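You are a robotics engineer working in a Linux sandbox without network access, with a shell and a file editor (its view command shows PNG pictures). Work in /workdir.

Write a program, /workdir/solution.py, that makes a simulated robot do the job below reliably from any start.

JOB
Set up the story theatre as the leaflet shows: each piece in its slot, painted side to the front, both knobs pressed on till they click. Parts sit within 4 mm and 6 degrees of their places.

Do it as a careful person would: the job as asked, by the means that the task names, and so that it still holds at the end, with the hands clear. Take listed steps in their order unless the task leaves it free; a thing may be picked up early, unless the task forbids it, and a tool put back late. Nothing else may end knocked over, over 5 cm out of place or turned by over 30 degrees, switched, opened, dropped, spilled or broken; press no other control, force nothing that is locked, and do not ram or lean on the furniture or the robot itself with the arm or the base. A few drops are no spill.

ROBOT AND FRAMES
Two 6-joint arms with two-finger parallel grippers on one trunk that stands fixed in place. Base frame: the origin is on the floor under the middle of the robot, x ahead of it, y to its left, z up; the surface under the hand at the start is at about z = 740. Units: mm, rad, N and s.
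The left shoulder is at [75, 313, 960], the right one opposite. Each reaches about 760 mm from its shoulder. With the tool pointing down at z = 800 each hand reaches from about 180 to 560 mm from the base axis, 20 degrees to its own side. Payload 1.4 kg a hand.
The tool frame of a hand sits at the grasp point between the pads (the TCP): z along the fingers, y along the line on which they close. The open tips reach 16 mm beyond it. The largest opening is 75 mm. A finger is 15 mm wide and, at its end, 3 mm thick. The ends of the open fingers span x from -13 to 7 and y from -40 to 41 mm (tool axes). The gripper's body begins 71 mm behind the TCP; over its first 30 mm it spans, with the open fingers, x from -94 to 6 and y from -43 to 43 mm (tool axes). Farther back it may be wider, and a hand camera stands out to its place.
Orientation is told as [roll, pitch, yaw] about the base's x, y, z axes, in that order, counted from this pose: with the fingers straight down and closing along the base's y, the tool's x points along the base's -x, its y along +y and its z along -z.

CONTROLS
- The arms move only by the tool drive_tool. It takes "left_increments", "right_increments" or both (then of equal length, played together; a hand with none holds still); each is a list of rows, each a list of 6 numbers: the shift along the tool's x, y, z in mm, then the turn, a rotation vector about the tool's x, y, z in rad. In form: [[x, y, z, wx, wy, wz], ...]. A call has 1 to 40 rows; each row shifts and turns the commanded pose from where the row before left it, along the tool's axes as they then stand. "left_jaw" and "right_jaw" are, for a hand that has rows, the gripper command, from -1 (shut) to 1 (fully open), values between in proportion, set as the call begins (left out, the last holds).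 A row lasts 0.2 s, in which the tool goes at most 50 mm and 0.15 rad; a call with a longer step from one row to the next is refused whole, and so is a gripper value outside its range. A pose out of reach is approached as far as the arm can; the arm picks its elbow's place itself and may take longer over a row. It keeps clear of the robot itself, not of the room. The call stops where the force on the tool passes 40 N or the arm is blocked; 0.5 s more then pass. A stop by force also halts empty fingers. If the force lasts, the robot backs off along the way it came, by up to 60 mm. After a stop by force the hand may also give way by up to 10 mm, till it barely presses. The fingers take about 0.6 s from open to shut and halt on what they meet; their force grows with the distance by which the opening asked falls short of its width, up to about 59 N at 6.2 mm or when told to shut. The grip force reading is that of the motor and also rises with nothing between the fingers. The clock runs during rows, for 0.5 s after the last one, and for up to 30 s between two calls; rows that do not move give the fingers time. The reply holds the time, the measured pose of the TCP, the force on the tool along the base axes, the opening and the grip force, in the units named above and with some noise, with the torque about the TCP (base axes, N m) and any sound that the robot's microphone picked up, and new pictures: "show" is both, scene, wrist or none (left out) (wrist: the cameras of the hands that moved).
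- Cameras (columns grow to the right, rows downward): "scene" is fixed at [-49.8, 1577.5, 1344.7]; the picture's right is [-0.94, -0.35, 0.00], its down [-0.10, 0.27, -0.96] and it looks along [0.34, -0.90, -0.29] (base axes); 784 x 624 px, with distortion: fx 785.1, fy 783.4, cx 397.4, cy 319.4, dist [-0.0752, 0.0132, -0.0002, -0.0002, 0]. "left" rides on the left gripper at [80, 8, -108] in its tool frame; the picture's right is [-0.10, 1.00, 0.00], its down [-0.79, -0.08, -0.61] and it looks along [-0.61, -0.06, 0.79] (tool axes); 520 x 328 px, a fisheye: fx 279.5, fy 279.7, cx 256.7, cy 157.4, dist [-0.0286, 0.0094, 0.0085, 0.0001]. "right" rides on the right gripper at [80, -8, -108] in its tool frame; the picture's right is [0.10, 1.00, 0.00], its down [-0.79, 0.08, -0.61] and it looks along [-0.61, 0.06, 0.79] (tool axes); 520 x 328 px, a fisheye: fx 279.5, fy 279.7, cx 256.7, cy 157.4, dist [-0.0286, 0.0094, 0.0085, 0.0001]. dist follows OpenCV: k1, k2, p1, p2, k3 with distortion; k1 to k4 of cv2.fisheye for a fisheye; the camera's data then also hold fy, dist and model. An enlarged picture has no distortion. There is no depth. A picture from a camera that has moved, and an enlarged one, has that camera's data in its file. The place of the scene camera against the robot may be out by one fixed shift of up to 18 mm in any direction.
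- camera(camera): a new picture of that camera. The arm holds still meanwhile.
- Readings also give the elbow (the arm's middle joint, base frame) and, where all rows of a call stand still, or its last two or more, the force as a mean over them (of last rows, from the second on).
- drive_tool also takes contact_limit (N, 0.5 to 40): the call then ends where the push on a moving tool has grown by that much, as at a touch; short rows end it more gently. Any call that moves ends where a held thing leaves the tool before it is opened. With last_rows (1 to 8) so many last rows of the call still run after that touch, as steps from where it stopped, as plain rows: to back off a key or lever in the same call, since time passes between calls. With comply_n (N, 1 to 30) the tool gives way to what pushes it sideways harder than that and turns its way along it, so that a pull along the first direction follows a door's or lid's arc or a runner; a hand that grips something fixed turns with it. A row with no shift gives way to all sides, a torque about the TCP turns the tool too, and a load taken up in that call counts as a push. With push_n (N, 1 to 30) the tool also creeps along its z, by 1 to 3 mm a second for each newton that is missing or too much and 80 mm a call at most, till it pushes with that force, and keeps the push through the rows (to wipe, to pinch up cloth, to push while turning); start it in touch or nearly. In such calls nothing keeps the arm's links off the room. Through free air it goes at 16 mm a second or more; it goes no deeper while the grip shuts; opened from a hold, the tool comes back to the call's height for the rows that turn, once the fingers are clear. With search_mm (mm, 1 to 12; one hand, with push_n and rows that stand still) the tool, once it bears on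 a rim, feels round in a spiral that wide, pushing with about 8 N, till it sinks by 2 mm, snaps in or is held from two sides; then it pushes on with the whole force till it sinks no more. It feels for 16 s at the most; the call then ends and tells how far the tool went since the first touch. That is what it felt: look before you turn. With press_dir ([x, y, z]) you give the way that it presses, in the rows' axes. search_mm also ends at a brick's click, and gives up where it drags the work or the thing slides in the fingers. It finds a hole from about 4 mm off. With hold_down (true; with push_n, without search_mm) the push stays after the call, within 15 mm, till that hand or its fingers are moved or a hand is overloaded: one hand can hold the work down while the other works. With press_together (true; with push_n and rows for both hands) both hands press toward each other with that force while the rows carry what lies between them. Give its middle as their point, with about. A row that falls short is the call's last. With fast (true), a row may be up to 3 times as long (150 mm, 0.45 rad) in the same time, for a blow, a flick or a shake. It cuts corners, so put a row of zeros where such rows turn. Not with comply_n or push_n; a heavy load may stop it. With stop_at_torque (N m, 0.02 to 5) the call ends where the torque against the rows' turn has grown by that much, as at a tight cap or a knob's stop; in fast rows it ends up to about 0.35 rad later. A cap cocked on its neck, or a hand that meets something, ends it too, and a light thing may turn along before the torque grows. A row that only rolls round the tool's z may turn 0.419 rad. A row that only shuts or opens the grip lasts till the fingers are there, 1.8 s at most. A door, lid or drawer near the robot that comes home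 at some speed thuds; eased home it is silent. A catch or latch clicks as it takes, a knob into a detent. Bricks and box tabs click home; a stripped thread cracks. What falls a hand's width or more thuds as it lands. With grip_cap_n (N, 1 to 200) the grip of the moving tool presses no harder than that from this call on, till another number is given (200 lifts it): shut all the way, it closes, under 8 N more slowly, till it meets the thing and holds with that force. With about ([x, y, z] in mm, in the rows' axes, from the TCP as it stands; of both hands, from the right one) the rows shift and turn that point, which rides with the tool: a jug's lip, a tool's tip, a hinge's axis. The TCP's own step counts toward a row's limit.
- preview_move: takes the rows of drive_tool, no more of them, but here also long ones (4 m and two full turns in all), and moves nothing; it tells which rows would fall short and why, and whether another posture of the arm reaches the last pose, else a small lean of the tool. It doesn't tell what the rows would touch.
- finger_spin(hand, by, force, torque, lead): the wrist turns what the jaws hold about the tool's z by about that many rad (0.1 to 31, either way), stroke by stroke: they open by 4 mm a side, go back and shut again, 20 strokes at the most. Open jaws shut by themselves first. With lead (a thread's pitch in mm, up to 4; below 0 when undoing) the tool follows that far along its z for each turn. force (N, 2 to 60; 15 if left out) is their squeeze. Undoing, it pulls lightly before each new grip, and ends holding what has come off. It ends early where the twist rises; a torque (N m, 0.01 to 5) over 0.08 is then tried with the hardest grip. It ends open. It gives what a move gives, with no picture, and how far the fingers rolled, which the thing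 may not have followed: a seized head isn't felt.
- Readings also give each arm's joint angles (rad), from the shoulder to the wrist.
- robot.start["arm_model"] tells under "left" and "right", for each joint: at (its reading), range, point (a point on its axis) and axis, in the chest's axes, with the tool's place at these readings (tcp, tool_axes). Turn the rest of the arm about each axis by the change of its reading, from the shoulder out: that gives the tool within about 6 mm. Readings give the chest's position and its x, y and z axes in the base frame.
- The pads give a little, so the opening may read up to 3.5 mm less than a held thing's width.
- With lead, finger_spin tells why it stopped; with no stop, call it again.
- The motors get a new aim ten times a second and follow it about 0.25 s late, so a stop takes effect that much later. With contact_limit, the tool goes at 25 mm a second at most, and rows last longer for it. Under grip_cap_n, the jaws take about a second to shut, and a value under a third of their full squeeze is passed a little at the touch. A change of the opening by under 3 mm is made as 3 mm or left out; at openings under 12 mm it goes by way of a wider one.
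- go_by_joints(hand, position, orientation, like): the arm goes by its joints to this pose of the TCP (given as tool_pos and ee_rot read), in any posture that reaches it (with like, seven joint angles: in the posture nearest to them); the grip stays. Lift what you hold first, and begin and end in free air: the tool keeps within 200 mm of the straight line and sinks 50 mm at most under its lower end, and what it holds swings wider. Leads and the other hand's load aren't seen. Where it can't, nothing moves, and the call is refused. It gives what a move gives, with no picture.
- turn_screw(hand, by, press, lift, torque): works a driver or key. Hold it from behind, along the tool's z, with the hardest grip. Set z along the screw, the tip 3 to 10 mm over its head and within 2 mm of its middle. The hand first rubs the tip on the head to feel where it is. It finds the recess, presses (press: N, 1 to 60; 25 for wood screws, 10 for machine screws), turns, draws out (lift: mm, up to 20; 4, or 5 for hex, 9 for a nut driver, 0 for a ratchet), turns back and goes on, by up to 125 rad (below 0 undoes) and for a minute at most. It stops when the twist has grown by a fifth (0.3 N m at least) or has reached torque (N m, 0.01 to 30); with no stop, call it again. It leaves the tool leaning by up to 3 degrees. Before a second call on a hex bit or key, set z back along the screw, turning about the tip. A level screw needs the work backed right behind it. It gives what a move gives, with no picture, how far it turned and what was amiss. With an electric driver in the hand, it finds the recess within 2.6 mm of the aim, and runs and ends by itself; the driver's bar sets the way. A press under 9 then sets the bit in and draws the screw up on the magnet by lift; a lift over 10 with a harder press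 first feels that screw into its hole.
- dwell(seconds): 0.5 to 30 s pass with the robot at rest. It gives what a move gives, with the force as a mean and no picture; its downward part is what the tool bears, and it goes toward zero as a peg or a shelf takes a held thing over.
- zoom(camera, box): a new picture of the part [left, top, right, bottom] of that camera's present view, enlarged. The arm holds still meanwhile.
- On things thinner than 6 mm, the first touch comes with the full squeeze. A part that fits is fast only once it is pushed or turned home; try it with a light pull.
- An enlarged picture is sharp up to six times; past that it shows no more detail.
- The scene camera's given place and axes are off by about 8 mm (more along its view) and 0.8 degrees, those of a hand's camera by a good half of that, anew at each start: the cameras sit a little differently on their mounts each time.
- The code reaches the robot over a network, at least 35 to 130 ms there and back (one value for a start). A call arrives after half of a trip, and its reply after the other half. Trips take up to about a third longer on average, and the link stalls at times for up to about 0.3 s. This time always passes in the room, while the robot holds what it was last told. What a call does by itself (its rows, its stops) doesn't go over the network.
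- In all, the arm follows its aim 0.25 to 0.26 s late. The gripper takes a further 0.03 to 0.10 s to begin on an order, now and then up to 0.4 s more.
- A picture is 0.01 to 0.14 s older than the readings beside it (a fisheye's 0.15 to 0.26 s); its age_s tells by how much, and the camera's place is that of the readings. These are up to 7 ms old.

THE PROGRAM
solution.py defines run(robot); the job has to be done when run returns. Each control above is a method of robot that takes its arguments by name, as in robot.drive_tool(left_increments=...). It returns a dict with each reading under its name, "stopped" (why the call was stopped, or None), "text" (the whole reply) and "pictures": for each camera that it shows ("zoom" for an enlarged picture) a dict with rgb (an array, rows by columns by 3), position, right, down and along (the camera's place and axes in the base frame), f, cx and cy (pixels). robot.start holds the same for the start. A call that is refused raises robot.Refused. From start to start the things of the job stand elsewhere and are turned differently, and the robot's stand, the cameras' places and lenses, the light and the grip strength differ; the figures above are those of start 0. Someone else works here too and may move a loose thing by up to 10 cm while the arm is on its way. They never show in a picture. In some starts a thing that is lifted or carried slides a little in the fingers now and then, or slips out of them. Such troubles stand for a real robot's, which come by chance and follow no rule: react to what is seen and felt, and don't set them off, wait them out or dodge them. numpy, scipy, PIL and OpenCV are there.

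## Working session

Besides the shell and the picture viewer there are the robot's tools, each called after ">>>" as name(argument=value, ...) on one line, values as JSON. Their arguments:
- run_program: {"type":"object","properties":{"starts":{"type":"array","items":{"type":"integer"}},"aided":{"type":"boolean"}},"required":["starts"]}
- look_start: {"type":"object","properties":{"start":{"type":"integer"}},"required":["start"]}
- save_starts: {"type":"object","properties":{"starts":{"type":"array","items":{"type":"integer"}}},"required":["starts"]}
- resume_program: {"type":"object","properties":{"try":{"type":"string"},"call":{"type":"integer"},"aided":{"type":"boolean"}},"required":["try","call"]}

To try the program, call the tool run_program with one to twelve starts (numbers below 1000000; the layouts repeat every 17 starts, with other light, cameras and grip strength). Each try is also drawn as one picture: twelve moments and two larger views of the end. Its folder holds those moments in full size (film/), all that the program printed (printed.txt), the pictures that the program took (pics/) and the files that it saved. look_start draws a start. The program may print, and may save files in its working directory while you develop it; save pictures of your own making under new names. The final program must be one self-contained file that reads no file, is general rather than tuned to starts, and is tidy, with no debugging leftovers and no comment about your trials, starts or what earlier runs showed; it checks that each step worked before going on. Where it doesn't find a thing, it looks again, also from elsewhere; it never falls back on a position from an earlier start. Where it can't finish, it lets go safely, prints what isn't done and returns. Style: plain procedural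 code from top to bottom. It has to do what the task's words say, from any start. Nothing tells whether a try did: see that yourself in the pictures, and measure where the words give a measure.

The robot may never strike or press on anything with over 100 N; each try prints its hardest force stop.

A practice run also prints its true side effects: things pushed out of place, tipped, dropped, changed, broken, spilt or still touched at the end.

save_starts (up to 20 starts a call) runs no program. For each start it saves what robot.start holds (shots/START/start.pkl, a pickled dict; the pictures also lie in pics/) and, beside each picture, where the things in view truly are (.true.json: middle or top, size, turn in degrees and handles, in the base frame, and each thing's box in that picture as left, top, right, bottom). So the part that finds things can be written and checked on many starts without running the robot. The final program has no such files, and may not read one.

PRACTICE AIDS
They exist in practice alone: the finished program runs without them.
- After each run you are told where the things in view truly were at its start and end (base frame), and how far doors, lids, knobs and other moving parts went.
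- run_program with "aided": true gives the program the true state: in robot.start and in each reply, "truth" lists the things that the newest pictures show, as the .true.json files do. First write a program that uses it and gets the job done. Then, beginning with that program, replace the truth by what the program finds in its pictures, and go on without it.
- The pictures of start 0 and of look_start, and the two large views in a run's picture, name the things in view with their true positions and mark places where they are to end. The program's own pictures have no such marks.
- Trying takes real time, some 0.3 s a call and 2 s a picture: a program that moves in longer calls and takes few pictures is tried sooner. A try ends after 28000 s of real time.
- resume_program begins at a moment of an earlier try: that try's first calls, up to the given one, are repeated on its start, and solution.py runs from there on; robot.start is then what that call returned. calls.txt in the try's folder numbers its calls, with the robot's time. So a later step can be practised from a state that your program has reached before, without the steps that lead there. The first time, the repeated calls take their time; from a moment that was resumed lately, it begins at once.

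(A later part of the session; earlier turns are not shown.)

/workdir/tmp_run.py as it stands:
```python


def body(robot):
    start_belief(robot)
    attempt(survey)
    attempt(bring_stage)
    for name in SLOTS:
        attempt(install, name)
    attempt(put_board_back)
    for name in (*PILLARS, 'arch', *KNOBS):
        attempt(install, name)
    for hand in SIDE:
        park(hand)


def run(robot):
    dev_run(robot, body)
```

```bash
cd /workdir && wc -l src/*.py devhead.py tmp_run.py fake.py t2.py && cat src/a_geo.py src/b_models.py
```

```text
    84 src/a_geo.py
   220 src/b_models.py
   202 src/c_vision.py
    89 src/d_arm.py
   201 src/e_belief.py
   171 src/f_motion.py
   318 src/g_find.py
   516 src/h_job.py
   196 src/i_drag.py
    81 src/j_steps.py
    41 devhead.py
    17 tmp_run.py
    69 fake.py
    17 t2.py
  2222 total
import itertools
import math

import cv2
import numpy as np
from scipy.optimize import least_squares
from scipy.sparse.csgraph import dijkstra
from scipy.spatial import KDTree
from scipy.spatial.transform import Rotation
from scipy.stats import theilslopes

# ---------------------------------------------------------------- poses (4 x 4, mm)

DEG = np.pi / 180


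def pose(x=0.0, y=0.0, z=0.0, rx=0.0, ry=0.0, rz=0.0):
    """A shift, and turns about the fixed x, y, z axes in that order."""
    a, b, c, d, e, f = math.cos(rx), math.sin(rx), math.cos(ry), math.sin(ry), math.cos(rz), math.sin(rz)
    return np.array([[e * c, e * d * b - f * a, e * d * a + f * b, x],
                     [f * c, f * d * b + e * a, f * d * a - e * b, y],
                     [-d, c * b, c * a, z],
                     [0, 0, 0, 1.0]])


def twist(v):
    """The pose of a shift v[:3] and a rotation vector v[3:]."""
    T = np.eye(4)
    T[:3, :3] = cv2.Rodrigues(np.array(v[3:], float))[0]
    T[:3, 3] = v[:3]
    return T


def untwist(T):
    return np.r_[T[:3, 3], Rotation.from_matrix(T[:3, :3]).as_rotvec()]


def inv(T):
    out = np.eye(4)
    out[:3, :3] = T[:3, :3].T
    out[:3, 3] = -T[:3, :3].T @ T[:3, 3]
    return out


def adjoint(T):
    """Turns a small twist of the frame T into one of the frame that T is given in."""
    R = T[:3, :3]
    return np.block([[R, np.cross(T[:3, 3], R.T).T], [np.zeros((3, 3)), R]])


def apply(T, points):
    return np.asarray(points, float) @ T[:3, :3].T + T[:3, 3]


def yaw_of(T):
    return np.arctan2(T[1, 0], T[0, 0])


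def wrap(a):
    return (a + np.pi) % (2 * np.pi) - np.pi


def norm(v):
    return np.linalg.norm(v, axis=-1)


def gap_between(A, B):
    """Distance and angle between two poses."""
    d = untwist(inv(A) @ B)
    return norm(d[:3]), norm(d[3:])


def shifted(T, by):
    """T moved along the base axes."""
    out = T.copy()
    out[:3, 3] += by
    return out


def blend(A, B, share):
    return A @ twist(untwist(inv(A) @ B) * share)


STATE = {}


# ---------------------------------------------------------------- shapes of the kit

UPRIGHT = pose(rx=90 * DEG)  # a prism whose outline is drawn in x and z


def rectangle(width, depth, x=0.0, y=0.0):
    return np.array([(-1, -1), (1, -1), (1, 1), (-1, 1)]) * (width / 2, depth / 2) + (x, y)


def box(x0, x1, z0, z1):
    return rectangle(x1 - x0, z1 - z0, (x0 + x1) / 2, (z0 + z1) / 2)


def oval(x, y, a, b=None, sides=24):
    t = np.linspace(0, 2 * np.pi, sides, endpoint=False)
    return np.c_[x + a * np.cos(t), y + (b or a) * np.sin(t)]


def inside(polygon, xy):
    a, b = polygon, np.roll(polygon, -1, 0)
    x, y = xy[:, :1], xy[:, 1:]
    crosses = (a[:, 1] > y) != (b[:, 1] > y)
    at = a[:, 0] + (y - a[:, 1]) * (b[:, 0] - a[:, 0]) / (b[:, 1] - a[:, 1] + 1e-12)
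    return (crosses & (x < at)).sum(1) % 2 == 1


def prism(polygon, low, high, T=np.eye(4)):
    polygon = np.array(polygon, float)
    if cv2.contourArea(polygon.astype(np.float32), True) < 0:
        polygon = polygon[::-1]
    corners = np.array([[*polygon.min(0), low], [*polygon.max(0), high]])
    return dict(polygon=polygon, span=(low, high), T=T, middle=corners.mean(0), half=(corners[1] - corners[0]) / 2)


def block(x0, x1, y0, y1, z0, z1):
    return prism(box(x0, x1, y0, y1), z0, z1)


def edge_samples(a, b, n1, n2, sharp=True, light=(0, 0, 0), pitch=2.0):
    """Rows of (point, direction, both faces' normals, way to the lighter side, sharpness) along a line."""
    a, b = np.array(a, float), np.array(b, float)
    count = max(1, round(norm(b - a) / pitch))
    return [np.r_[a + (b - a) * (i + 0.5) / count, (b - a) / norm(b - a), n1, n2, light, sharp]
            for i in range(count)]


def outward(polygon):
    e = np.roll(polygon, -1, 0) - polygon
    return np.c_[e[:, 1], -e[:, 0], np.zeros(len(e))] / norm(e)[:, None]


def moved_samples(rows, T):
    rows = np.array(rows)
    rows[:, :15] = (rows[:, :15].reshape(-1, 5, 3) @ T[:3, :3].T).reshape(-1, 15)
    rows[:, :3] += T[:3, 3]
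    return rows


def prism_samples(solid, pitch=2.0, bottom=True):
    polygon, (low, high) = solid['polygon'], solid['span']
    normals, rows = outward(polygon), []
    for i, (a, b) in enumerate(zip(polygon, np.roll(polygon, -1, 0))):
        rows += edge_samples([*a, high], [*b, high], (0, 0, 1), normals[i], pitch=pitch)
        if bottom:
            rows += edge_samples([*a, low], [*b, low], (0, 0, -1), normals[i], pitch=pitch)
        rows += edge_samples([*a, low], [*a, high], normals[i - 1], normals[i],
                             normals[i - 1] @ normals[i] < 0.65, pitch=pitch)
    return list(moved_samples(rows, solid['T']))


def rim_samples(polygon, z, pitch=2.0, dark_inside=False):
    """A hole's rim or a painted line in an upward face."""
    rows = []
    for a, b, n in zip(polygon, np.roll(polygon, -1, 0), outward(polygon)):
        rows += edge_samples([*a, z], [*b, z], (0, 0, 1), (0, 0, 1), light=0.1 * n * dark_inside, pitch=pitch)
    return rows


def surface_points(solid, pitch):
    polygon, (low, high) = solid['polygon'], solid['span']
    rim = np.concatenate([np.linspace(a, b, int(norm(b - a) / pitch) + 1, endpoint=False)
                          for a, b in zip(polygon, np.roll(polygon, -1, 0))])
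    grid = np.array(list(itertools.product(*(np.arange(a + 1, b, 1.5 * pitch)
                                             for a, b in zip(polygon.min(0), polygon.max(0))))))
    layers = [(rim, z) for z in np.linspace(low, high, int((high - low) / pitch) + 2)]
    layers += [(grid[inside(polygon, grid)], z) for z in (low, high)]
    return apply(solid['T'], np.concatenate([np.c_[xy, np.full(len(xy), z)] for xy, z in layers]))


def make_model(solids, rows=(), pitch=12):
    """Solids to hide and to avoid, edges to seek in pictures, and points of the surface."""
    points = np.concatenate([surface_points(solid, pitch) for solid in solids])
    keep = np.unique(np.round(points / (0.4 * pitch)), axis=0, return_index=True)[1]
    return dict(solids=solids, edges=np.array(rows).reshape(-1, 16), points=points[keep],
                low=points.min(0), high=points.max(0))


def flat_model(outlines, paint, tab, pitch=1.5):
    """A piece of 8 mm ply: its origin is on top of the tab's middle, its painted side faces -y."""
    solids = [prism(o, -4, 4, UPRIGHT) for o in outlines + [box(-tab / 2, tab / 2, -TAB, 0)]]
    rows = []
    for solid in solids:
        own = np.array(prism_samples(solid, pitch))
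        beside = (own[:, :3] + 0.15 * (own[:, 6:9] + own[:, 9:12]))[:, ::2]
        covered = np.any([inside(other['polygon'], beside) for other in solids if other is not solid], 0)
        rows += list(own[~covered])
    for patch in paint:
        rows += list(moved_samples(rim_samples(np.array(patch, float), 4, pitch), UPRIGHT))
    return make_model(solids, rows)


def curtain_model(side):
    outline = np.array([(-12, 0), (12, 0), (4, 41), (19, 80), (26, 120), (-12, 120)]) * (side, 1)
    return flat_model([outline], [box(-12, 4.3, 38, 44) * (side, 1)], 18, 2)


def backdrop_model():
    corner = oval(0, 0, 12)[:7] + (98, 113)
    outline = np.r_[[(-110, 0), (110, 0)], corner, corner[::-1] * (-1, 1)]
    return flat_model([outline], [oval(51.5, 98, 13), oval(7.5, 88, 14, 5)], 160, 4)


def stage_model():
    slab = prism(rectangle(280, 156), -22, 0)
    rows = prism_samples(slab, 4, bottom=False)
    for x, y, length, _, _ in SLOTS.values():
        rows += rim_samples(rectangle(length + 0.4, 8.4, x, y), 0, 1.5, True)
    for x in (-122, 122):
        rows += rim_samples(rectangle(14.4, 14.4, x, -56), 0, 1.5, True)
    return make_model([slab], rows, 20)


def board_model():
    slab = prism(rectangle(260, 300), -16, 0)
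    rows = prism_samples(slab, 4, bottom=False)
    for _, _, length, x, y in SLOTS.values():
        rows += rim_samples(rectangle(length + 0.4, 8.4, x, y), 0, 2.5, True)
    return make_model([slab], rows, 20)


def tray_model():
    walls = [prism(rectangle(*size), 0, 6) for size in ((5, 310, -132.5), (5, 310, 132.5), (270, 5, 0, -152.5), (270, 5, 0, 152.5))]
    holder = prism(rectangle(120, 40, 35, 70), 0, 14)
    rows = prism_samples(holder, 2)
    for rim in (rectangle(270, 310), rectangle(260, 300)[::-1]):
        for a, b, n in zip(rim, np.roll(rim, -1, 0), outward(rim)):
            rows += edge_samples([*a, 6], [*b, 6], (0, 0, 1), n, False, 0.1 * n, 3)
            rows += edge_samples([*a, 0.1], [*b, 0.1], n, n, True, 0.1 * n, 3)
    pegs = [prism(oval(x, -70, 3.5, sides=8), 0, 7) for x in (-5, 75)]
    return make_model(walls + pegs + [holder, block(-135, 135, -155, 155, -6, 0)], rows, 30)


def pillar_model():
    square = rectangle(22, 22)
    body, tab, peg = prism(square, 0, SHOULDER), prism(rectangle(14, 14), -TAB, 0), prism(oval(0, 0, 4), SHOULDER, PEG_TOP)
    rows = prism_samples(body, 2.3) + prism_samples(tab, 1.3) + prism_samples(peg, 1.3, False)
    for z in (9, 13, SHOULDER - 13, SHOULDER - 9):
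        for a, b, n in zip(square, np.roll(square, -1, 0), outward(square)):
            rows += edge_samples([*a, z], [*b, z], n, n)
    return make_model([body, tab, peg], rows)


def arch_model():
    bar = prism(rectangle(270, 22), 0, 16)
    crest = prism(oval(0, 16, 85, 24, 32)[:17], -6, 6, UPRIGHT)
    rows = prism_samples(bar, 3) + [row for row in prism_samples(crest, 3) if row[2] > 16.1]
    for x in (-122, 122):
        rows += rim_samples(oval(x, 0, 4.5, sides=16), 16, 2, True)
    t = np.arange(10) * np.pi / 5
    star = np.c_[-np.sin(t), np.cos(t)] * np.tile([[1], [0.42]], (5, 1))
    for x, z, size, turn in [(*s, turn) for s in ((0, 26.5, 9), (-26, 24.5, 6), (26, 24.5, 6)) for turn in (0, np.pi)]:
        rows += list(moved_samples(rim_samples(star * size + (x, z), 6), pose(rz=turn) @ UPRIGHT))
    return make_model([bar, crest], rows)


def knob_model():
    profile = np.array([(0, 0), (9, 0), (10.2, 4), (10.3, 11), (8.5, 17), (5, 22), (0, 22)])
    normals, rows, half = outward(profile), [], np.pi / 24
    for t in np.arange(24) * 2 * half:
        for i in range(1, len(profile) - 1):
            (r, z), (r_up, z_up) = profile[i:i + 2]
            below, above = [np.array([n[0], 0, n[1]]) for n in normals[i - 1:i + 1]]
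            left, right = pose(rz=t - half)[:3, :3], pose(rz=t + half)[:3, :3]
            mid = pose(rz=t)[:3, :3]
            rows += edge_samples(left @ (r, 0, z), right @ (r, 0, z), mid @ below, mid @ above, False, pitch=1.3)
            if r_up:
                rows += edge_samples(mid @ (r, 0, z), mid @ (r_up, 0, z_up), left @ above, right @ above, False, pitch=1.1)
    return make_model([prism(oval(0, 0, 8.5, sides=12), 0.5, 16)], rows)


TAB, SHOULDER, PEG_TOP = 12, 125, 150
# x and y on the stage, tab's length, x and y on the scenery board; in the leaflet's order
SLOTS = {'hare': (47, -16, 20, 75, -115), 'duck': (0, -16, 20, 0, -115), 'sheep': (-47, -16, 20, -75, -115),
         'barn': (66, 22, 30, 85, -45), 'gate': (-2, 22, 30, 0, -45), 'tree': (-68, 22, 30, -85, -45),
         'backdrop': (0, 60, 160, 0, 115),
         'left curtain': (-96, -56, 18, -57, 35), 'right curtain': (96, -56, 18, 57, 35)}
FOOT = box(-17, 17, 0, 5)
MODELS = {
    'stage': stage_model(), 'board': board_model(), 'tray': tray_model(), 'arch': arch_model(),
    'hare': flat_model([FOOT, oval(3, 15, 12), oval(-7, 27, 8, 6), oval(-4, 38, 3, 9), oval(15.5, 10, 3.5, 4)],
                       [oval(-4, 39, 1.4, 6, 12), oval(-9, 28, 1.1, sides=6)], 20, 1),
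    'duck': flat_model([FOOT, oval(-1, 13, 13, 9), oval(7, 25, 7), [(13, 22.4), (20, 24.7), (13, 27.5)]],
                       [oval(-3, 14, 7, 4), oval(8.6, 27, 1.1, sides=6)], 20, 1),
    'sheep': flat_model([FOOT, box(-9, 10, 4, 14), oval(1, 21, 15, 11), oval(-14.6, 28, 6, 5.5)],
                        [box(-9, -4, 5, 11), box(5, 10, 5, 11)], 20, 1),
    'barn': flat_model([[(-28, 0), (28, 0), (28, 48), (0, 76), (-28, 48)]],
                       [box(-14, 14, 0, 32), oval(0, 49, 6)], 30),
    'gate': flat_model([box(-22, -16, 0, 48), box(16, 22, 0, 48), box(-22, 22, 0, 40)], [box(-16, 16, 0, 6.7)], 30),
    'tree': flat_model([box(-19, 19, 0, 5), box(-6, 6, 4, 45), oval(0, 68.3, 28, 26.7)],
                       [oval(x, z, 3, sides=10) for x, z in ((-4, 82), (-17, 77), (13, 74), (-15, 62), (4, 56), (18, 59))],
                       30),
    'backdrop': backdrop_model(), 'left curtain': curtain_model(1), 'right curtain': curtain_model(-1),
}
PILLARS, KNOBS = ('left pillar', 'right pillar'), ('left knob', 'right knob')
LOOSE = {'arch': 'blue', **dict.fromkeys(KNOBS, 'yellow')}  # parts that may stand anywhere, and their colours
HOMES = {**{name: ('board', pose(*slot[3:])) for name, slot in SLOTS.items()},
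         **{name: ('tray', pose(x, 70, 14)) for name, x in zip(PILLARS, (-5, 75))}}
MODELS.update(dict.fromkeys(PILLARS, pillar_model()), **dict.fromkeys(KNOBS, knob_model()))
```

```bash
cd /workdir && cat src/c_vision.py
```

```text
# ---------------------------------------------------------------- pictures and edge fitting

def make_view(picture):
    """A picture with its camera's pose and the colour image that edges are sought in."""
    view = dict(picture, robot=[])
    view['T'] = np.eye(4)
    view['T'][:3] = np.c_[picture['right'], picture['down'], picture['along'], picture['position']]
    view['T'] = twist(untwist(view['T']))
    view['tone'] = cv2.GaussianBlur((picture['rgb'].astype(np.float32) / 160) ** 1.6, (0, 0), 0.6)
    return view


def project(view, X):
    """Pixels of points that are given in the camera's frame."""
    k = view.get('dist')
    if view.get('model') == 'fisheye':
        r = np.hypot(X[..., 0], X[..., 1]) + 1e-9
        t = np.minimum(np.arctan2(r, X[..., 2]), 1.5)
        xy = X[..., :2] * (t * (1 + k[0] * t**2 + k[1] * t**4 + k[2] * t**6 + k[3] * t**8) / r)[..., None]
    else:
        xy = X[..., :2] / np.maximum(X[..., 2:], 1.0)
        if k is not None:
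            x, y = xy[..., 0], xy[..., 1]
            r2 = np.minimum(x * x + y * y, 1.5)
            s = 1 + k[0] * r2 + k[1] * r2**2 + k[4] * r2**3
            xy = np.stack([x * s + 2 * k[2] * x * y + k[3] * (r2 + 2 * x * x),
                           y * s + 2 * k[3] * x * y + k[2] * (r2 + 2 * y * y)], -1)
    return xy * (view['f'], view.get('fy', view['f'])) + (view['cx'], view['cy'])


def pixels(view, points):
    return project(view, apply(inv(view['T']), points))


def in_picture(view, uv, border=3):
    rows, columns = view['rgb'].shape[:2]
    return (uv[..., 0] > border) & (uv[..., 0] < columns - 1 - border) & \
        (uv[..., 1] > border) & (uv[..., 1] < rows - 1 - border)


def sample(image, uv):
    """The image's values at pixels of any shape."""
    flat = uv.reshape(-1, 2).astype(np.float32)
    count = len(flat)
    flat = np.concatenate([flat, np.zeros((256 - count % 256, 2), np.float32)]).reshape(-1, 256, 2)
    values = cv2.remap(image, flat, None, cv2.INTER_LINEAR, borderMode=cv2.BORDER_REPLICATE)
    return values.reshape(-1, *image.shape[2:])[:count].reshape(uv.shape[:-1] + image.shape[2:])


def blocked(solid, eye, points):
    """Which lines from the eye to the points pass through a prism (all in the prism's frame)."""
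    polygon = solid['polygon']
    low, high = solid['middle'] - solid['half'], solid['middle'] + solid['half']
    way = points - eye + 1e-9
    t0, t1 = (low - eye) / way, (high - eye) / way
    enter, leave = np.maximum(np.minimum(t0, t1).max(1), 0), np.minimum(np.maximum(t0, t1).min(1), 1)
    hit = enter < leave
    if hit.any():
        way = way[hit, :2]
        p, d = eye[:2] + way * (enter[hit, None] + 1e-7), way * (leave - enter)[hit, None]
        e = np.roll(polygon, -1, 0) - polygon
        w = polygon[None] - p[:, None]
        det = d[:, :1] * e[:, 1] - d[:, 1:] * e[:, 0] + 1e-12
        s = (w[..., 0] * e[:, 1] - w[..., 1] * e[:, 0]) / det
        u = (w[..., 0] * d[:, 1:] - w[..., 1] * d[:, :1]) / det
        hit[hit] = ((s > 0) & (s < 1) & (u >= 0) & (u <= 1)).any(1) | inside(polygon, p)
    return hit


def hidden(eye, points, scene):
    """Which points are covered by the scene's (model, pose) pairs."""
    out = np.zeros(len(points), bool)
    for model, T in scene:
        for solid in model['solids']:
            back = inv(T @ solid['T'])
            out |= blocked(solid, apply(back, eye), apply(back, points))
    return out


def placed(parts, T):
    return [(model, T @ local) for model, local in parts]


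def seen_edges(view, parts, T, scene, most=700):
    """Samples of a rigid group's edges that the camera sees, in the group's frame."""
    rows = np.concatenate([moved_samples(model['edges'], local) for model, local in parts])
    at, along, n1, n2, _ = rows[:, :15].reshape(-1, 5, 3).transpose(1, 0, 2)
    to_eye = apply(inv(T), view['T'][:3, 3]) - at
    to_eye /= norm(to_eye)[:, None]
    a, b = (to_eye * n1).sum(1), (to_eye * n2).sum(1)
    uv = pixels(view, apply(T, at))
    keep = np.where(rows[:, 15] > 0, np.maximum(a, b) > 0.06, (a > 0) != (b > 0))
    index = np.flatnonzero(keep & (np.abs((to_eye * along).sum(1)) < 0.97) & in_picture(view, uv))
    index = index[np.sort(np.unique(uv[index] // 2 @ (1, 1000), return_index=True)[1])]
    lifted = apply(T, (at + 0.3 * (n1 + n2) + 0.5 * to_eye)[index])
    covers = placed(parts, T) + list(scene) + placed(view['robot'], view['T'])
    index = index[~hidden(view['T'][:3, 3], lifted, covers)]
    return rows[index[np.linspace(0, len(index) - 1, min(most, len(index))).astype(int)]]


def edge_motion(view, T, rows):
    """The samples' pixels, their normals in the picture, and how the pixels move with a twist of T."""
    at = rows[:, :3]
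    uv = pixels(view, apply(T, at))
    pull = np.stack([(pixels(view, apply(T, at + 0.05 * axis)) - uv) / 0.05 for axis in np.eye(3)], 2)
    tangent = (pull * rows[:, None, 3:6]).sum(2)
    normal = tangent[:, ::-1] * (1, -1) / (norm(tangent)[:, None] + 1e-9)
    return uv, normal, np.concatenate([pull, np.cross(at[:, None], pull)], 2)


def distances_from_edges(rgb, within=True):
    """For each of eight directions, every pixel's distance from an edge of about that direction."""
    smooth = cv2.GaussianBlur(rgb, (0, 0), 1.1)
    gx, gy = cv2.Sobel(smooth, cv2.CV_32F, 1, 0), cv2.Sobel(smooth, cv2.CV_32F, 0, 1)
    angle = np.arctan2(2 * (gx * gy).sum(2), (gx * gx - gy * gy).sum(2)) / 2
    edge = (cv2.Canny(smooth, 20, 36, L2gradient=True) > 0) & within
    near = [edge & (np.abs(wrap(2 * (angle - k * np.pi / 8))) < 0.75) for k in range(8)]
    return np.array([cv2.distanceTransform(np.uint8(~m), cv2.DIST_L2, 3) for m in near]).clip(0, 1000)


def direction_of(normal):
    return np.round(np.arctan2(normal[:, 1], normal[:, 0]) * 8 / np.pi).astype(int) % 8


def rough_fit(views, parts, T, covariance, scene):
    """Try many poses within the covariance, and close in on those whose edges lie nearest to the pictures'."""
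    random = np.random.default_rng(0)
    sets = [(view, seen_edges(view, parts, T, scene, 200)) for view in views]
    sets = [(view, rows) for view, rows in sets if len(rows)]
    start, hold = T, np.linalg.inv(covariance)
    for _ in range(7 if sets else 0):
        steps = random.standard_normal((1500, 6)) @ np.linalg.cholesky(covariance).T * 1.2
        motions = [edge_motion(view, T, rows) for view, rows in sets]
        moves = [np.float32(J) @ np.float32(steps.T) for _, _, J in motions]
        size = max(move.std() for move in moves)
        if size < 0.8:
            break
        scores = []
        for (view, _), (uv, normal, _), move in zip(sets, motions, moves):
            if 'distances' not in view:
                view['distances'] = distances_from_edges(view['rgb'])
            distances, k = view['distances'], direction_of(normal)
            u = np.clip(uv[:, :1] + move[:, 0] + 0.5, 0, distances.shape[2] - 1).astype(int)
            v = np.clip(uv[:, 1:] + move[:, 1] + 0.5, 0, distances.shape[1] - 1).astype(int)
            scores.append(1 / (1 + (distances[k[:, None], v, u] / max(1.5, 0.3 * size)) ** 2))
        away = steps + untwist(inv(start) @ T)
        score = np.concatenate(scores).mean(0) - 0.002 * ((away @ hold) * away).sum(1)
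        best = steps[np.argsort(-score)[:30]]
        T, covariance = T @ twist(best[:10].mean(0)), np.cov(best.T) + 0.03 * covariance
    return T


def match_edges(view, uv, normal, side, reach):
    """For each sample the offset (pixels) of the picture's likeliest edge along the normal, and a weight."""
    offsets = np.arange(-2 * math.ceil(reach) - 4, 2 * math.ceil(reach) + 5) / 2
    line = uv[:, None] + offsets[:, None] * normal[:, None]
    tone = sum(sample(view['tone'], line + s * normal[:, None, ::-1] * (1, -1)) for s in (-1.2, 0, 1.2)) / 3
    step = tone[:, 4:] - tone[:, :-4]
    strength = 100 * norm(step) / np.sqrt(tone.mean((1, 2))[:, None] + 0.05)
    strength[(step[..., 2] * side[:, None] < -1e-6) | ~in_picture(view, line[:, 2:-2], 1)] = 0
    offsets, before, here, after = offsets[3:-3], strength[:, :-2], strength[:, 1:-1], strength[:, 2:]
    peak = (here >= before) & (here > after) & (here > 5)
    rows, best = np.arange(len(uv)), (peak * here / (here + 25) * np.exp(-(offsets / reach) ** 2)).argmax(1)
    before, here, after = before[rows, best], here[rows, best], after[rows, best]
    fine = 0.25 * (after - before) / np.maximum(2 * here - before - after, 1e-3)
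    return offsets[best] + np.clip(fine, -0.3, 0.3), peak[rows, best] * here / (here + 15)


def fit(views, parts, start, covariance, scene=(), search=None):
    """Move a rigid group of (model, pose in the group) till its edges lie on those of the pictures.

    The covariance tells how far it may be from the start, along and about its own axes.
    Gives the pose, the share of the edges that were met, and the new covariance."""
    hold, sets = np.linalg.inv(covariance), []
    T = rough_fit(views, parts, start, covariance if search is None else np.linalg.inv(hold + np.linalg.inv(search)), scene)
    for round_, reach in enumerate((4, 3, 2, 1.5, 1.5)):
        if round_ in (0, 3):
            sets = [(view, seen_edges(view, parts, T, scene)) for view in views]
            sets = [(view, rows) for view, rows in sets if len(rows)]
        if sum(len(rows) for _, rows in sets) < 15:
            return start, 0.0, covariance
        matches = []
        for view, rows in sets:
            uv, normal, J = edge_motion(view, T, rows)
            J = (J * normal[:, :, None]).sum(1)
            offset, weight = match_edges(view, uv, normal, (J[:, :3] * rows[:, 12:15]).sum(1), reach)
            matches.append((J, offset, weight, np.full(len(J), min(1, 100 / len(J)))))
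        J, offset, weight, worth = map(np.concatenate, zip(*matches))
        away, step = untwist(inv(start) @ T), np.zeros(6)
        for scale in (0.7 * reach, 0.45 * reach, 0.35 * reach, 0.35 * reach):
            w = worth * weight / (1 + ((offset - J @ step) / scale) ** 2) ** 2 / (0.5 * reach) ** 2
            H = J.T @ (J * w[:, None]) + hold
            step = np.linalg.solve(H, J.T @ (w * offset) - hold @ away)
        T = T @ twist(step)
    return T, float(np.mean((np.abs(offset - J @ step) < 1) & (weight > 0.3))), np.linalg.inv(H)


def slack(*spreads):
    """A covariance from three spreads in mm and three in degrees."""
    return np.diag((np.array(spreads) * (1, 1, 1, DEG, DEG, DEG)) ** 2)
```

```bash
cd /workdir && cat src/d_arm.py src/e_belief.py
```

```text
# ---------------------------------------------------------------- the arms

SIDE = {'left': 1, 'right': -1}
OTHER = {'left': 'right', 'right': 'left'}
DOWN = pose(ry=np.pi)  # fingers straight down, closing along y
UPPER_ARM, FOREARM, FOREARM_BEND = 264.0, math.hypot(245, 60), math.atan2(245, 60)
# joints: azimuth, shoulder, elbow, wrist pitch, wrist swing, roll
LOWEST = np.array([-2.5, -1.536, 0.30, -1.536, -1.536, -2.059])
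HIGHEST = np.array([2.5, 2.059, 3.054, 1.536, 1.536, 2.059])


def link_poses(hand, q):
    """Shoulder, elbow, wrist pitch joint, wrist centre and tool."""
    shoulder = pose(60, 300 * SIDE[hand], 960, rz=q[0]) @ pose(20, ry=q[1])
    elbow = shoulder @ pose(z=UPPER_ARM, ry=q[2] - np.pi / 2)
    pitch = elbow @ pose(245, 0, 60, ry=q[3] - np.pi / 2)
    wrist = pitch @ pose(z=-74, rx=q[4])
    return shoulder, elbow, pitch, wrist, wrist @ pose(rz=q[5]) @ pose(-44, 0, -166.3, ry=np.pi)


def forward(hand, q):
    return link_poses(hand, q)[-1]


def inverse(hand, T):
    """The joints for a tool pose, and how far inside the arm's limits that is (rad, below 0: outside)."""
    wrist = apply(T, (-44, 0, -166.3)) - (60, 300 * SIDE[hand], 960)
    azimuth = math.atan2(wrist[1], wrist[0])
    own = pose(rz=-azimuth) @ T
    pitch, swing = math.atan2(-own[2, 2], own[0, 2]), math.asin(np.clip(own[1, 2], -1, 1))
    pitch = wrap(pitch - np.pi / 2) + np.pi / 2
    roll = yaw_of(pose(rx=swing, ry=pitch - np.pi / 2).T @ own @ DOWN)
    out, up = math.hypot(wrist[0], wrist[1]) - 20 - 74 * math.cos(pitch), wrist[2] + 74 * math.sin(pitch)
    span = math.hypot(out, up)
    bend = math.acos(np.clip((span**2 - UPPER_ARM**2 - FOREARM**2) / (2 * UPPER_ARM * FOREARM), -1, 1))
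    shoulder = math.atan2(out, up) - math.atan2(FOREARM * math.sin(bend), UPPER_ARM + FOREARM * math.cos(bend))
    elbow = bend + np.pi / 2 - FOREARM_BEND
    q = np.array([azimuth, shoulder, elbow, pitch + np.pi / 2 - shoulder - elbow, swing, roll])
    return q, min((q - LOWEST).min(), (HIGHEST - q).min(), (UPPER_ARM + FOREARM - span) / 100)


def finger_model(side):
    """One finger, its inner face at y = 0; its edges are the outline that the hand's own camera sees."""
    solids = [prism(outline, *sorted((-side * inner, -side * outer)), UPRIGHT) for outline, inner, outer in (
        ([(7, 16), (-7, 16), (-25, -4), (7, -4)], 0, 6.5), ([(7, -4), (-25, -4), (-47, -30), (7, -30)], 1, 16),
        ([(7, -30), (-47, -30), (-94, -70), (7, -70)], 2, 28))]
    line = np.array([(6.5, 24.1, -50), (6.5, 15.7, -30), (6.5, 7.3, -9), (6.5, 5.2, 4), (6.5, 2.9, 16), (6.5, 0, 16),
                     (-7.2, 0, 15.8), (-43.7, 1.85, -27)]) * (1, side, 1)
    rows = [row for a, b in zip(line, line[1:]) for row in edge_samples(a, b, (5, 0, -3), (5, 0, -3), pitch=1.5)]
    return make_model(solids, rows, 10)


FINGERS = {side: finger_model(side) for side in (1, -1)}
SKIN = np.concatenate([surface_points(solid, 3) for solid in FINGERS[1]['solids'][:2]])
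PALM = make_model([block(-94, 8, -46, 46, -101, -62), block(-78, -10, -34, 34, -200, -101)], pitch=22)
CAMERA = make_model([block(64, 98, -24, 24, -128, -92), block(-10, 64, -14, 14, -135, -105)], pitch=18)
LINKS = [make_model([block(*sizes)], pitch=45) for sizes in (
    (-45, 45, -45, 45, -40, 300), (-40, 285, -40, 40, -40, 100), (-40, 80, -40, 40, -110, 40))]


def finger_parts(T, gap):
    return [(FINGERS[side], T @ pose(y=side * gap / 2)) for side in (1, -1)]


def finger_skin(T, gap):
    """Close-set points on the front halves of both fingers."""
    return apply(T, np.concatenate([(SKIN + (0, gap / 2, 0)) * (1, side, 1) for side in (1, -1)]))


def arm_parts(hand, q, gap):
    """The arm as (model, pose) pairs, the camera first."""
    *links, _, T = link_poses(hand, q)
    return [(CAMERA, T), (PALM, T)] + finger_parts(T, gap) + list(zip(LINKS, links))


def read_gap(hand):
    return STATE['reply'][hand + '_finger_gap']


def read_tool(hand):
    reply = STATE['reply']
    return pose(*reply[hand + '_tool_pos'], *reply[hand + '_ee_rot']) @ DOWN


def read_joints(hand):
    a, s = STATE['reply'][hand + '_joint angles'], SIDE[hand]
    return np.array([-s * a[0], a[1], a[3], a[4], s * (a[5] - np.pi / 2), s * a[6]])


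# ---------------------------------------------------------------- what is believed about the arms and the things

class Trouble(Exception):
    """A step did not work: what went wrong, and then any carriers that have to be sought again."""


CARRIERS = {'stage': 762, 'board': 756, 'tray': 746}  # the heights of their frames
PLAY = 0.25 * DEG  # the part of a joint's error that changes with the posture
UNKNOWNS = {**{(hand, kind): spread for hand in SIDE for kind, spread in (
    ('joints', [2.5 * DEG] * 6), ('play', [PLAY] * 6), ('camera', [4] * 3 + [0.3 * DEG] * 3))},
    **{name: [30, 30, 0.1] for name in CARRIERS}}
AT = {key: slice(end - len(spread), end)
      for (key, spread), end in zip(UNKNOWNS.items(), np.cumsum([len(s) for s in UNKNOWNS.values()]))}


def start_belief(robot):
    """A Kalman filter over the unknowns; 'on' holds what each other thing rides on, and its pose there."""
    spreads = np.concatenate(list(UNKNOWNS.values()))
    STATE.update(robot=robot, reply=robot.start, x=np.zeros(len(spreads)), P=np.diag(spreads**2), on={}, found=set(),
                 lost={}, fallen=set(), clicked=set(), width={}, heard='', troubles=0)
    STATE['lens'] = {hand: make_view(robot.start['pictures'][hand]) for hand in SIDE}
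    for hand, lens in STATE['lens'].items():
        lens['seat'] = inv(read_tool(hand)) @ lens['T']


def call(control, **arguments):
    """Use a control that moves or waits; the more an arm has moved, the less is known of its play."""
    before = {hand: read_joints(hand) for hand in SIDE}
    STATE['reply'] = getattr(STATE['robot'], control)(**arguments)
    STATE['heard'] += str(STATE['reply'].get('heard', ''))
    for hand in SIDE:
        at, kept = AT[hand, 'play'], math.exp(-np.abs(read_joints(hand) - before[hand]).sum() / 1.5 - 0.002)
        STATE['x'][at] *= kept
        STATE['P'][at] *= kept
        STATE['P'][:, at] *= kept
        STATE['P'][at, at] += np.eye(6) * PLAY**2 * (1 - kept**2)
    for hand in SIDE:
        for name in riders(hand):
            if read_gap(hand) < STATE['width'][hand] - 5:
                lose(name)
                raise Trouble(f'the {name} has slipped out')
    return STATE['reply']


def lose(name):
    """Forget where a part is, but for where it was last."""
    STATE['lost'][name] = where(name)
    del STATE['on'][name]


def disturb(name, mm):
    """A carrier may have been moved by about so much."""
    STATE['P'][AT[name], AT[name]] += np.diag([mm, mm, min(mm / 150, 0.1)]) ** 2


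def joint_errors(hand, x=None):
    x = STATE['x'] if x is None else x
    return x[AT[hand, 'joints']] + x[AT[hand, 'play']]


def correction(hand, q, x=None):
    """What turns a pose that is read at these joints into the true one."""
    return forward(hand, q + joint_errors(hand, x)) @ inv(forward(hand, q))


def true_joints(hand):
    return read_joints(hand) + joint_errors(hand)


def camera_pose(view, x=None):
    x = STATE['x'] if x is None else x
    return correction(view['hand'], view['joints'], x) @ view['read'] @ twist(x[AT[view['hand'], 'camera']])


def where(name, x=None):
    """The believed pose of a hand's tool or of a thing."""
    x = STATE['x'] if x is None else x
    if name == 'table':
        return np.eye(4)
    if name in SIDE:
        return correction(name, read_joints(name), x) @ read_tool(name)
    if name in CARRIERS:
        return pose(*x[AT[name]][:2], CARRIERS[name], rz=x[AT[name]][2])
    parent, local = STATE['on'][name]
    return where(parent, x) @ local


def put(name, parent, T):
    STATE['on'][name] = (parent, inv(where(parent)) @ T)


def riders(parent):
    return [name for name, (other, _) in STATE['on'].items() if other == parent]


def group(name, without=()):
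    """A thing and what rides on it, as (model, pose in the thing's frame)."""
    own = [] if name in SIDE else [(MODELS[name], np.eye(4))]
    return own + [(MODELS[other], STATE['on'][other][1]) for other in riders(name) if other not in without]


def things(without=()):
    names = sorted(STATE['found']) + list(STATE['on'])
    return [(MODELS[name], where(name)) for name in names if name not in without]


def robot_parts(hand):
    return arm_parts(hand, true_joints(hand), read_gap(hand))


def hand_view(hand, picture):
    view = make_view(picture)
    return refresh(dict(view, hand=hand, read=view['T'], joints=read_joints(hand)))


def refresh(view):
    """Bring the view's camera pose, and the robot's parts that may hide things in it, up to date."""
    view['T'] = camera_pose(view)
    view['robot'] = placed(robot_parts(view['hand'])[1:4] + robot_parts(OTHER[view['hand']]), inv(view['T']))
    return view


def look(hand, points=None):
    """A picture from a hand's camera; with points, an enlarged one round them."""
    if points is None:
        return hand_view(hand, STATE['robot'].camera(camera=hand)['pictures'][hand])
    lens = STATE['lens'][hand]
    uv = pixels(dict(lens, T=where(hand) @ lens['seat'] @ twist(STATE['x'][AT[hand, 'camera']])), points)
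    half = np.clip(np.ptp(uv, axis=0).max() / 2 + 10, 60, 150)
    middle = np.clip((uv.min(0) + uv.max(0)) / 2, half, np.array(lens['rgb'].shape[1::-1]) - half)
    window = [int(v) for v in np.r_[middle - half, middle + half]]
    return hand_view(hand, STATE['robot'].zoom(camera=hand, box=window)['pictures']['zoom'])


def trial_fit(view, name, parts, scene, x, P, search=None):
    """Fit a carrier or the fingers in a view; gives the share of edges met and the filter's state after that."""
    def relative(state):
        return inv(camera_pose(view, state)) @ where(name, state)

    seen = relative(x)
    J = np.stack([untwist(inv(seen) @ relative(x + step)) / 1e-5 for step in np.eye(len(x)) * 1e-5], 1)
    before = J @ P @ J.T + slack(0.05, 0.05, 0.05, 0.01, 0.01, 0.01)
    view['T'] = camera_pose(view, x)
    T, share, after = fit([view], parts, view['T'] @ seen, before, scene, search)
    gain = P @ J.T @ np.linalg.inv(before)
    for _ in range(3):
        x = x + gain @ untwist(inv(relative(x)) @ inv(view['T']) @ T)
    return share, x, P - gain @ (before - after) @ gain.T


def sight(view, name, without=(), above=-100):
    """Improve the belief from a carrier's edges above this height; tells whether it was seen about where it should be."""
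    fixed = [other for other in riders(name) if other not in (*without, *STATE['fallen']) and
             (name == 'stage' or other not in LOOSE)]
    parts = [(dict(model, edges=model['edges'][model['edges'][:, 2] + T[2, 3] > above]), T)
             for model, T in group(name, set(riders(name)) - set(fixed))]
    scene = things([name] + fixed)
    share, x, P = trial_fit(view, name, parts, scene, STATE['x'], STATE['P'])
    for at, spread in ((AT[view['hand'], 'play'], [3 * PLAY] * 6), (AT[name], [10, 10, 3 * DEG])):
        if 0 < share < 0.72:
            wider = STATE['P'].copy()
            wider[at, at] += np.diag(spread) ** 2
            other = trial_fit(view, name, parts, scene, STATE['x'], wider)
            note('wider', view, name, len(spread), share, other[0], (other[1] - x)[AT[name]])
            if other[0] > max(share + 0.08, 0.62):
                share, x, P = other
    note('sight', view, name, share)
    if share > 0.5:
        STATE.update(x=x, P=P)
    refresh(view)
    return share > 0.5


def sight_fingers(view):
    """The open fingers tell how the camera sits on the hand."""
    hand = view['hand']
    dark = np.repeat(np.clip(view['rgb'].max(2), 70, 120)[..., None], 3, 2)
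    outline = make_view(dict(view, rgb=dark))
    share, x, P = trial_fit(outline, hand, [(dict(m, solids=[]), T) for m, T in finger_parts(np.eye(4), read_gap(hand))],
                            [], STATE['x'], STATE['P'])
    note('fingers', view, hand, share)
    if share > 0.6:
        STATE.update(x=x, P=P)
    refresh(view)
    return share > 0.6


def spread_about_middle(name, *spreads):
    about = adjoint(pose(*(MODELS[name]['low'] + MODELS[name]['high']) / 2))
    return about @ slack(*spreads) @ about.T


def sight_thing(views, name, covariance, least=0.5):
    """Improve the pose of a piece from these views; tells whether it was seen about where it should be."""
    T, share, after = fit([refresh(view) for view in views], group(name), where(name), covariance, things([name]))
    note('thing', name, share, de(where(name), T))
    if share > least:
        put(name, STATE['on'][name][0], T)
    return share > least
```

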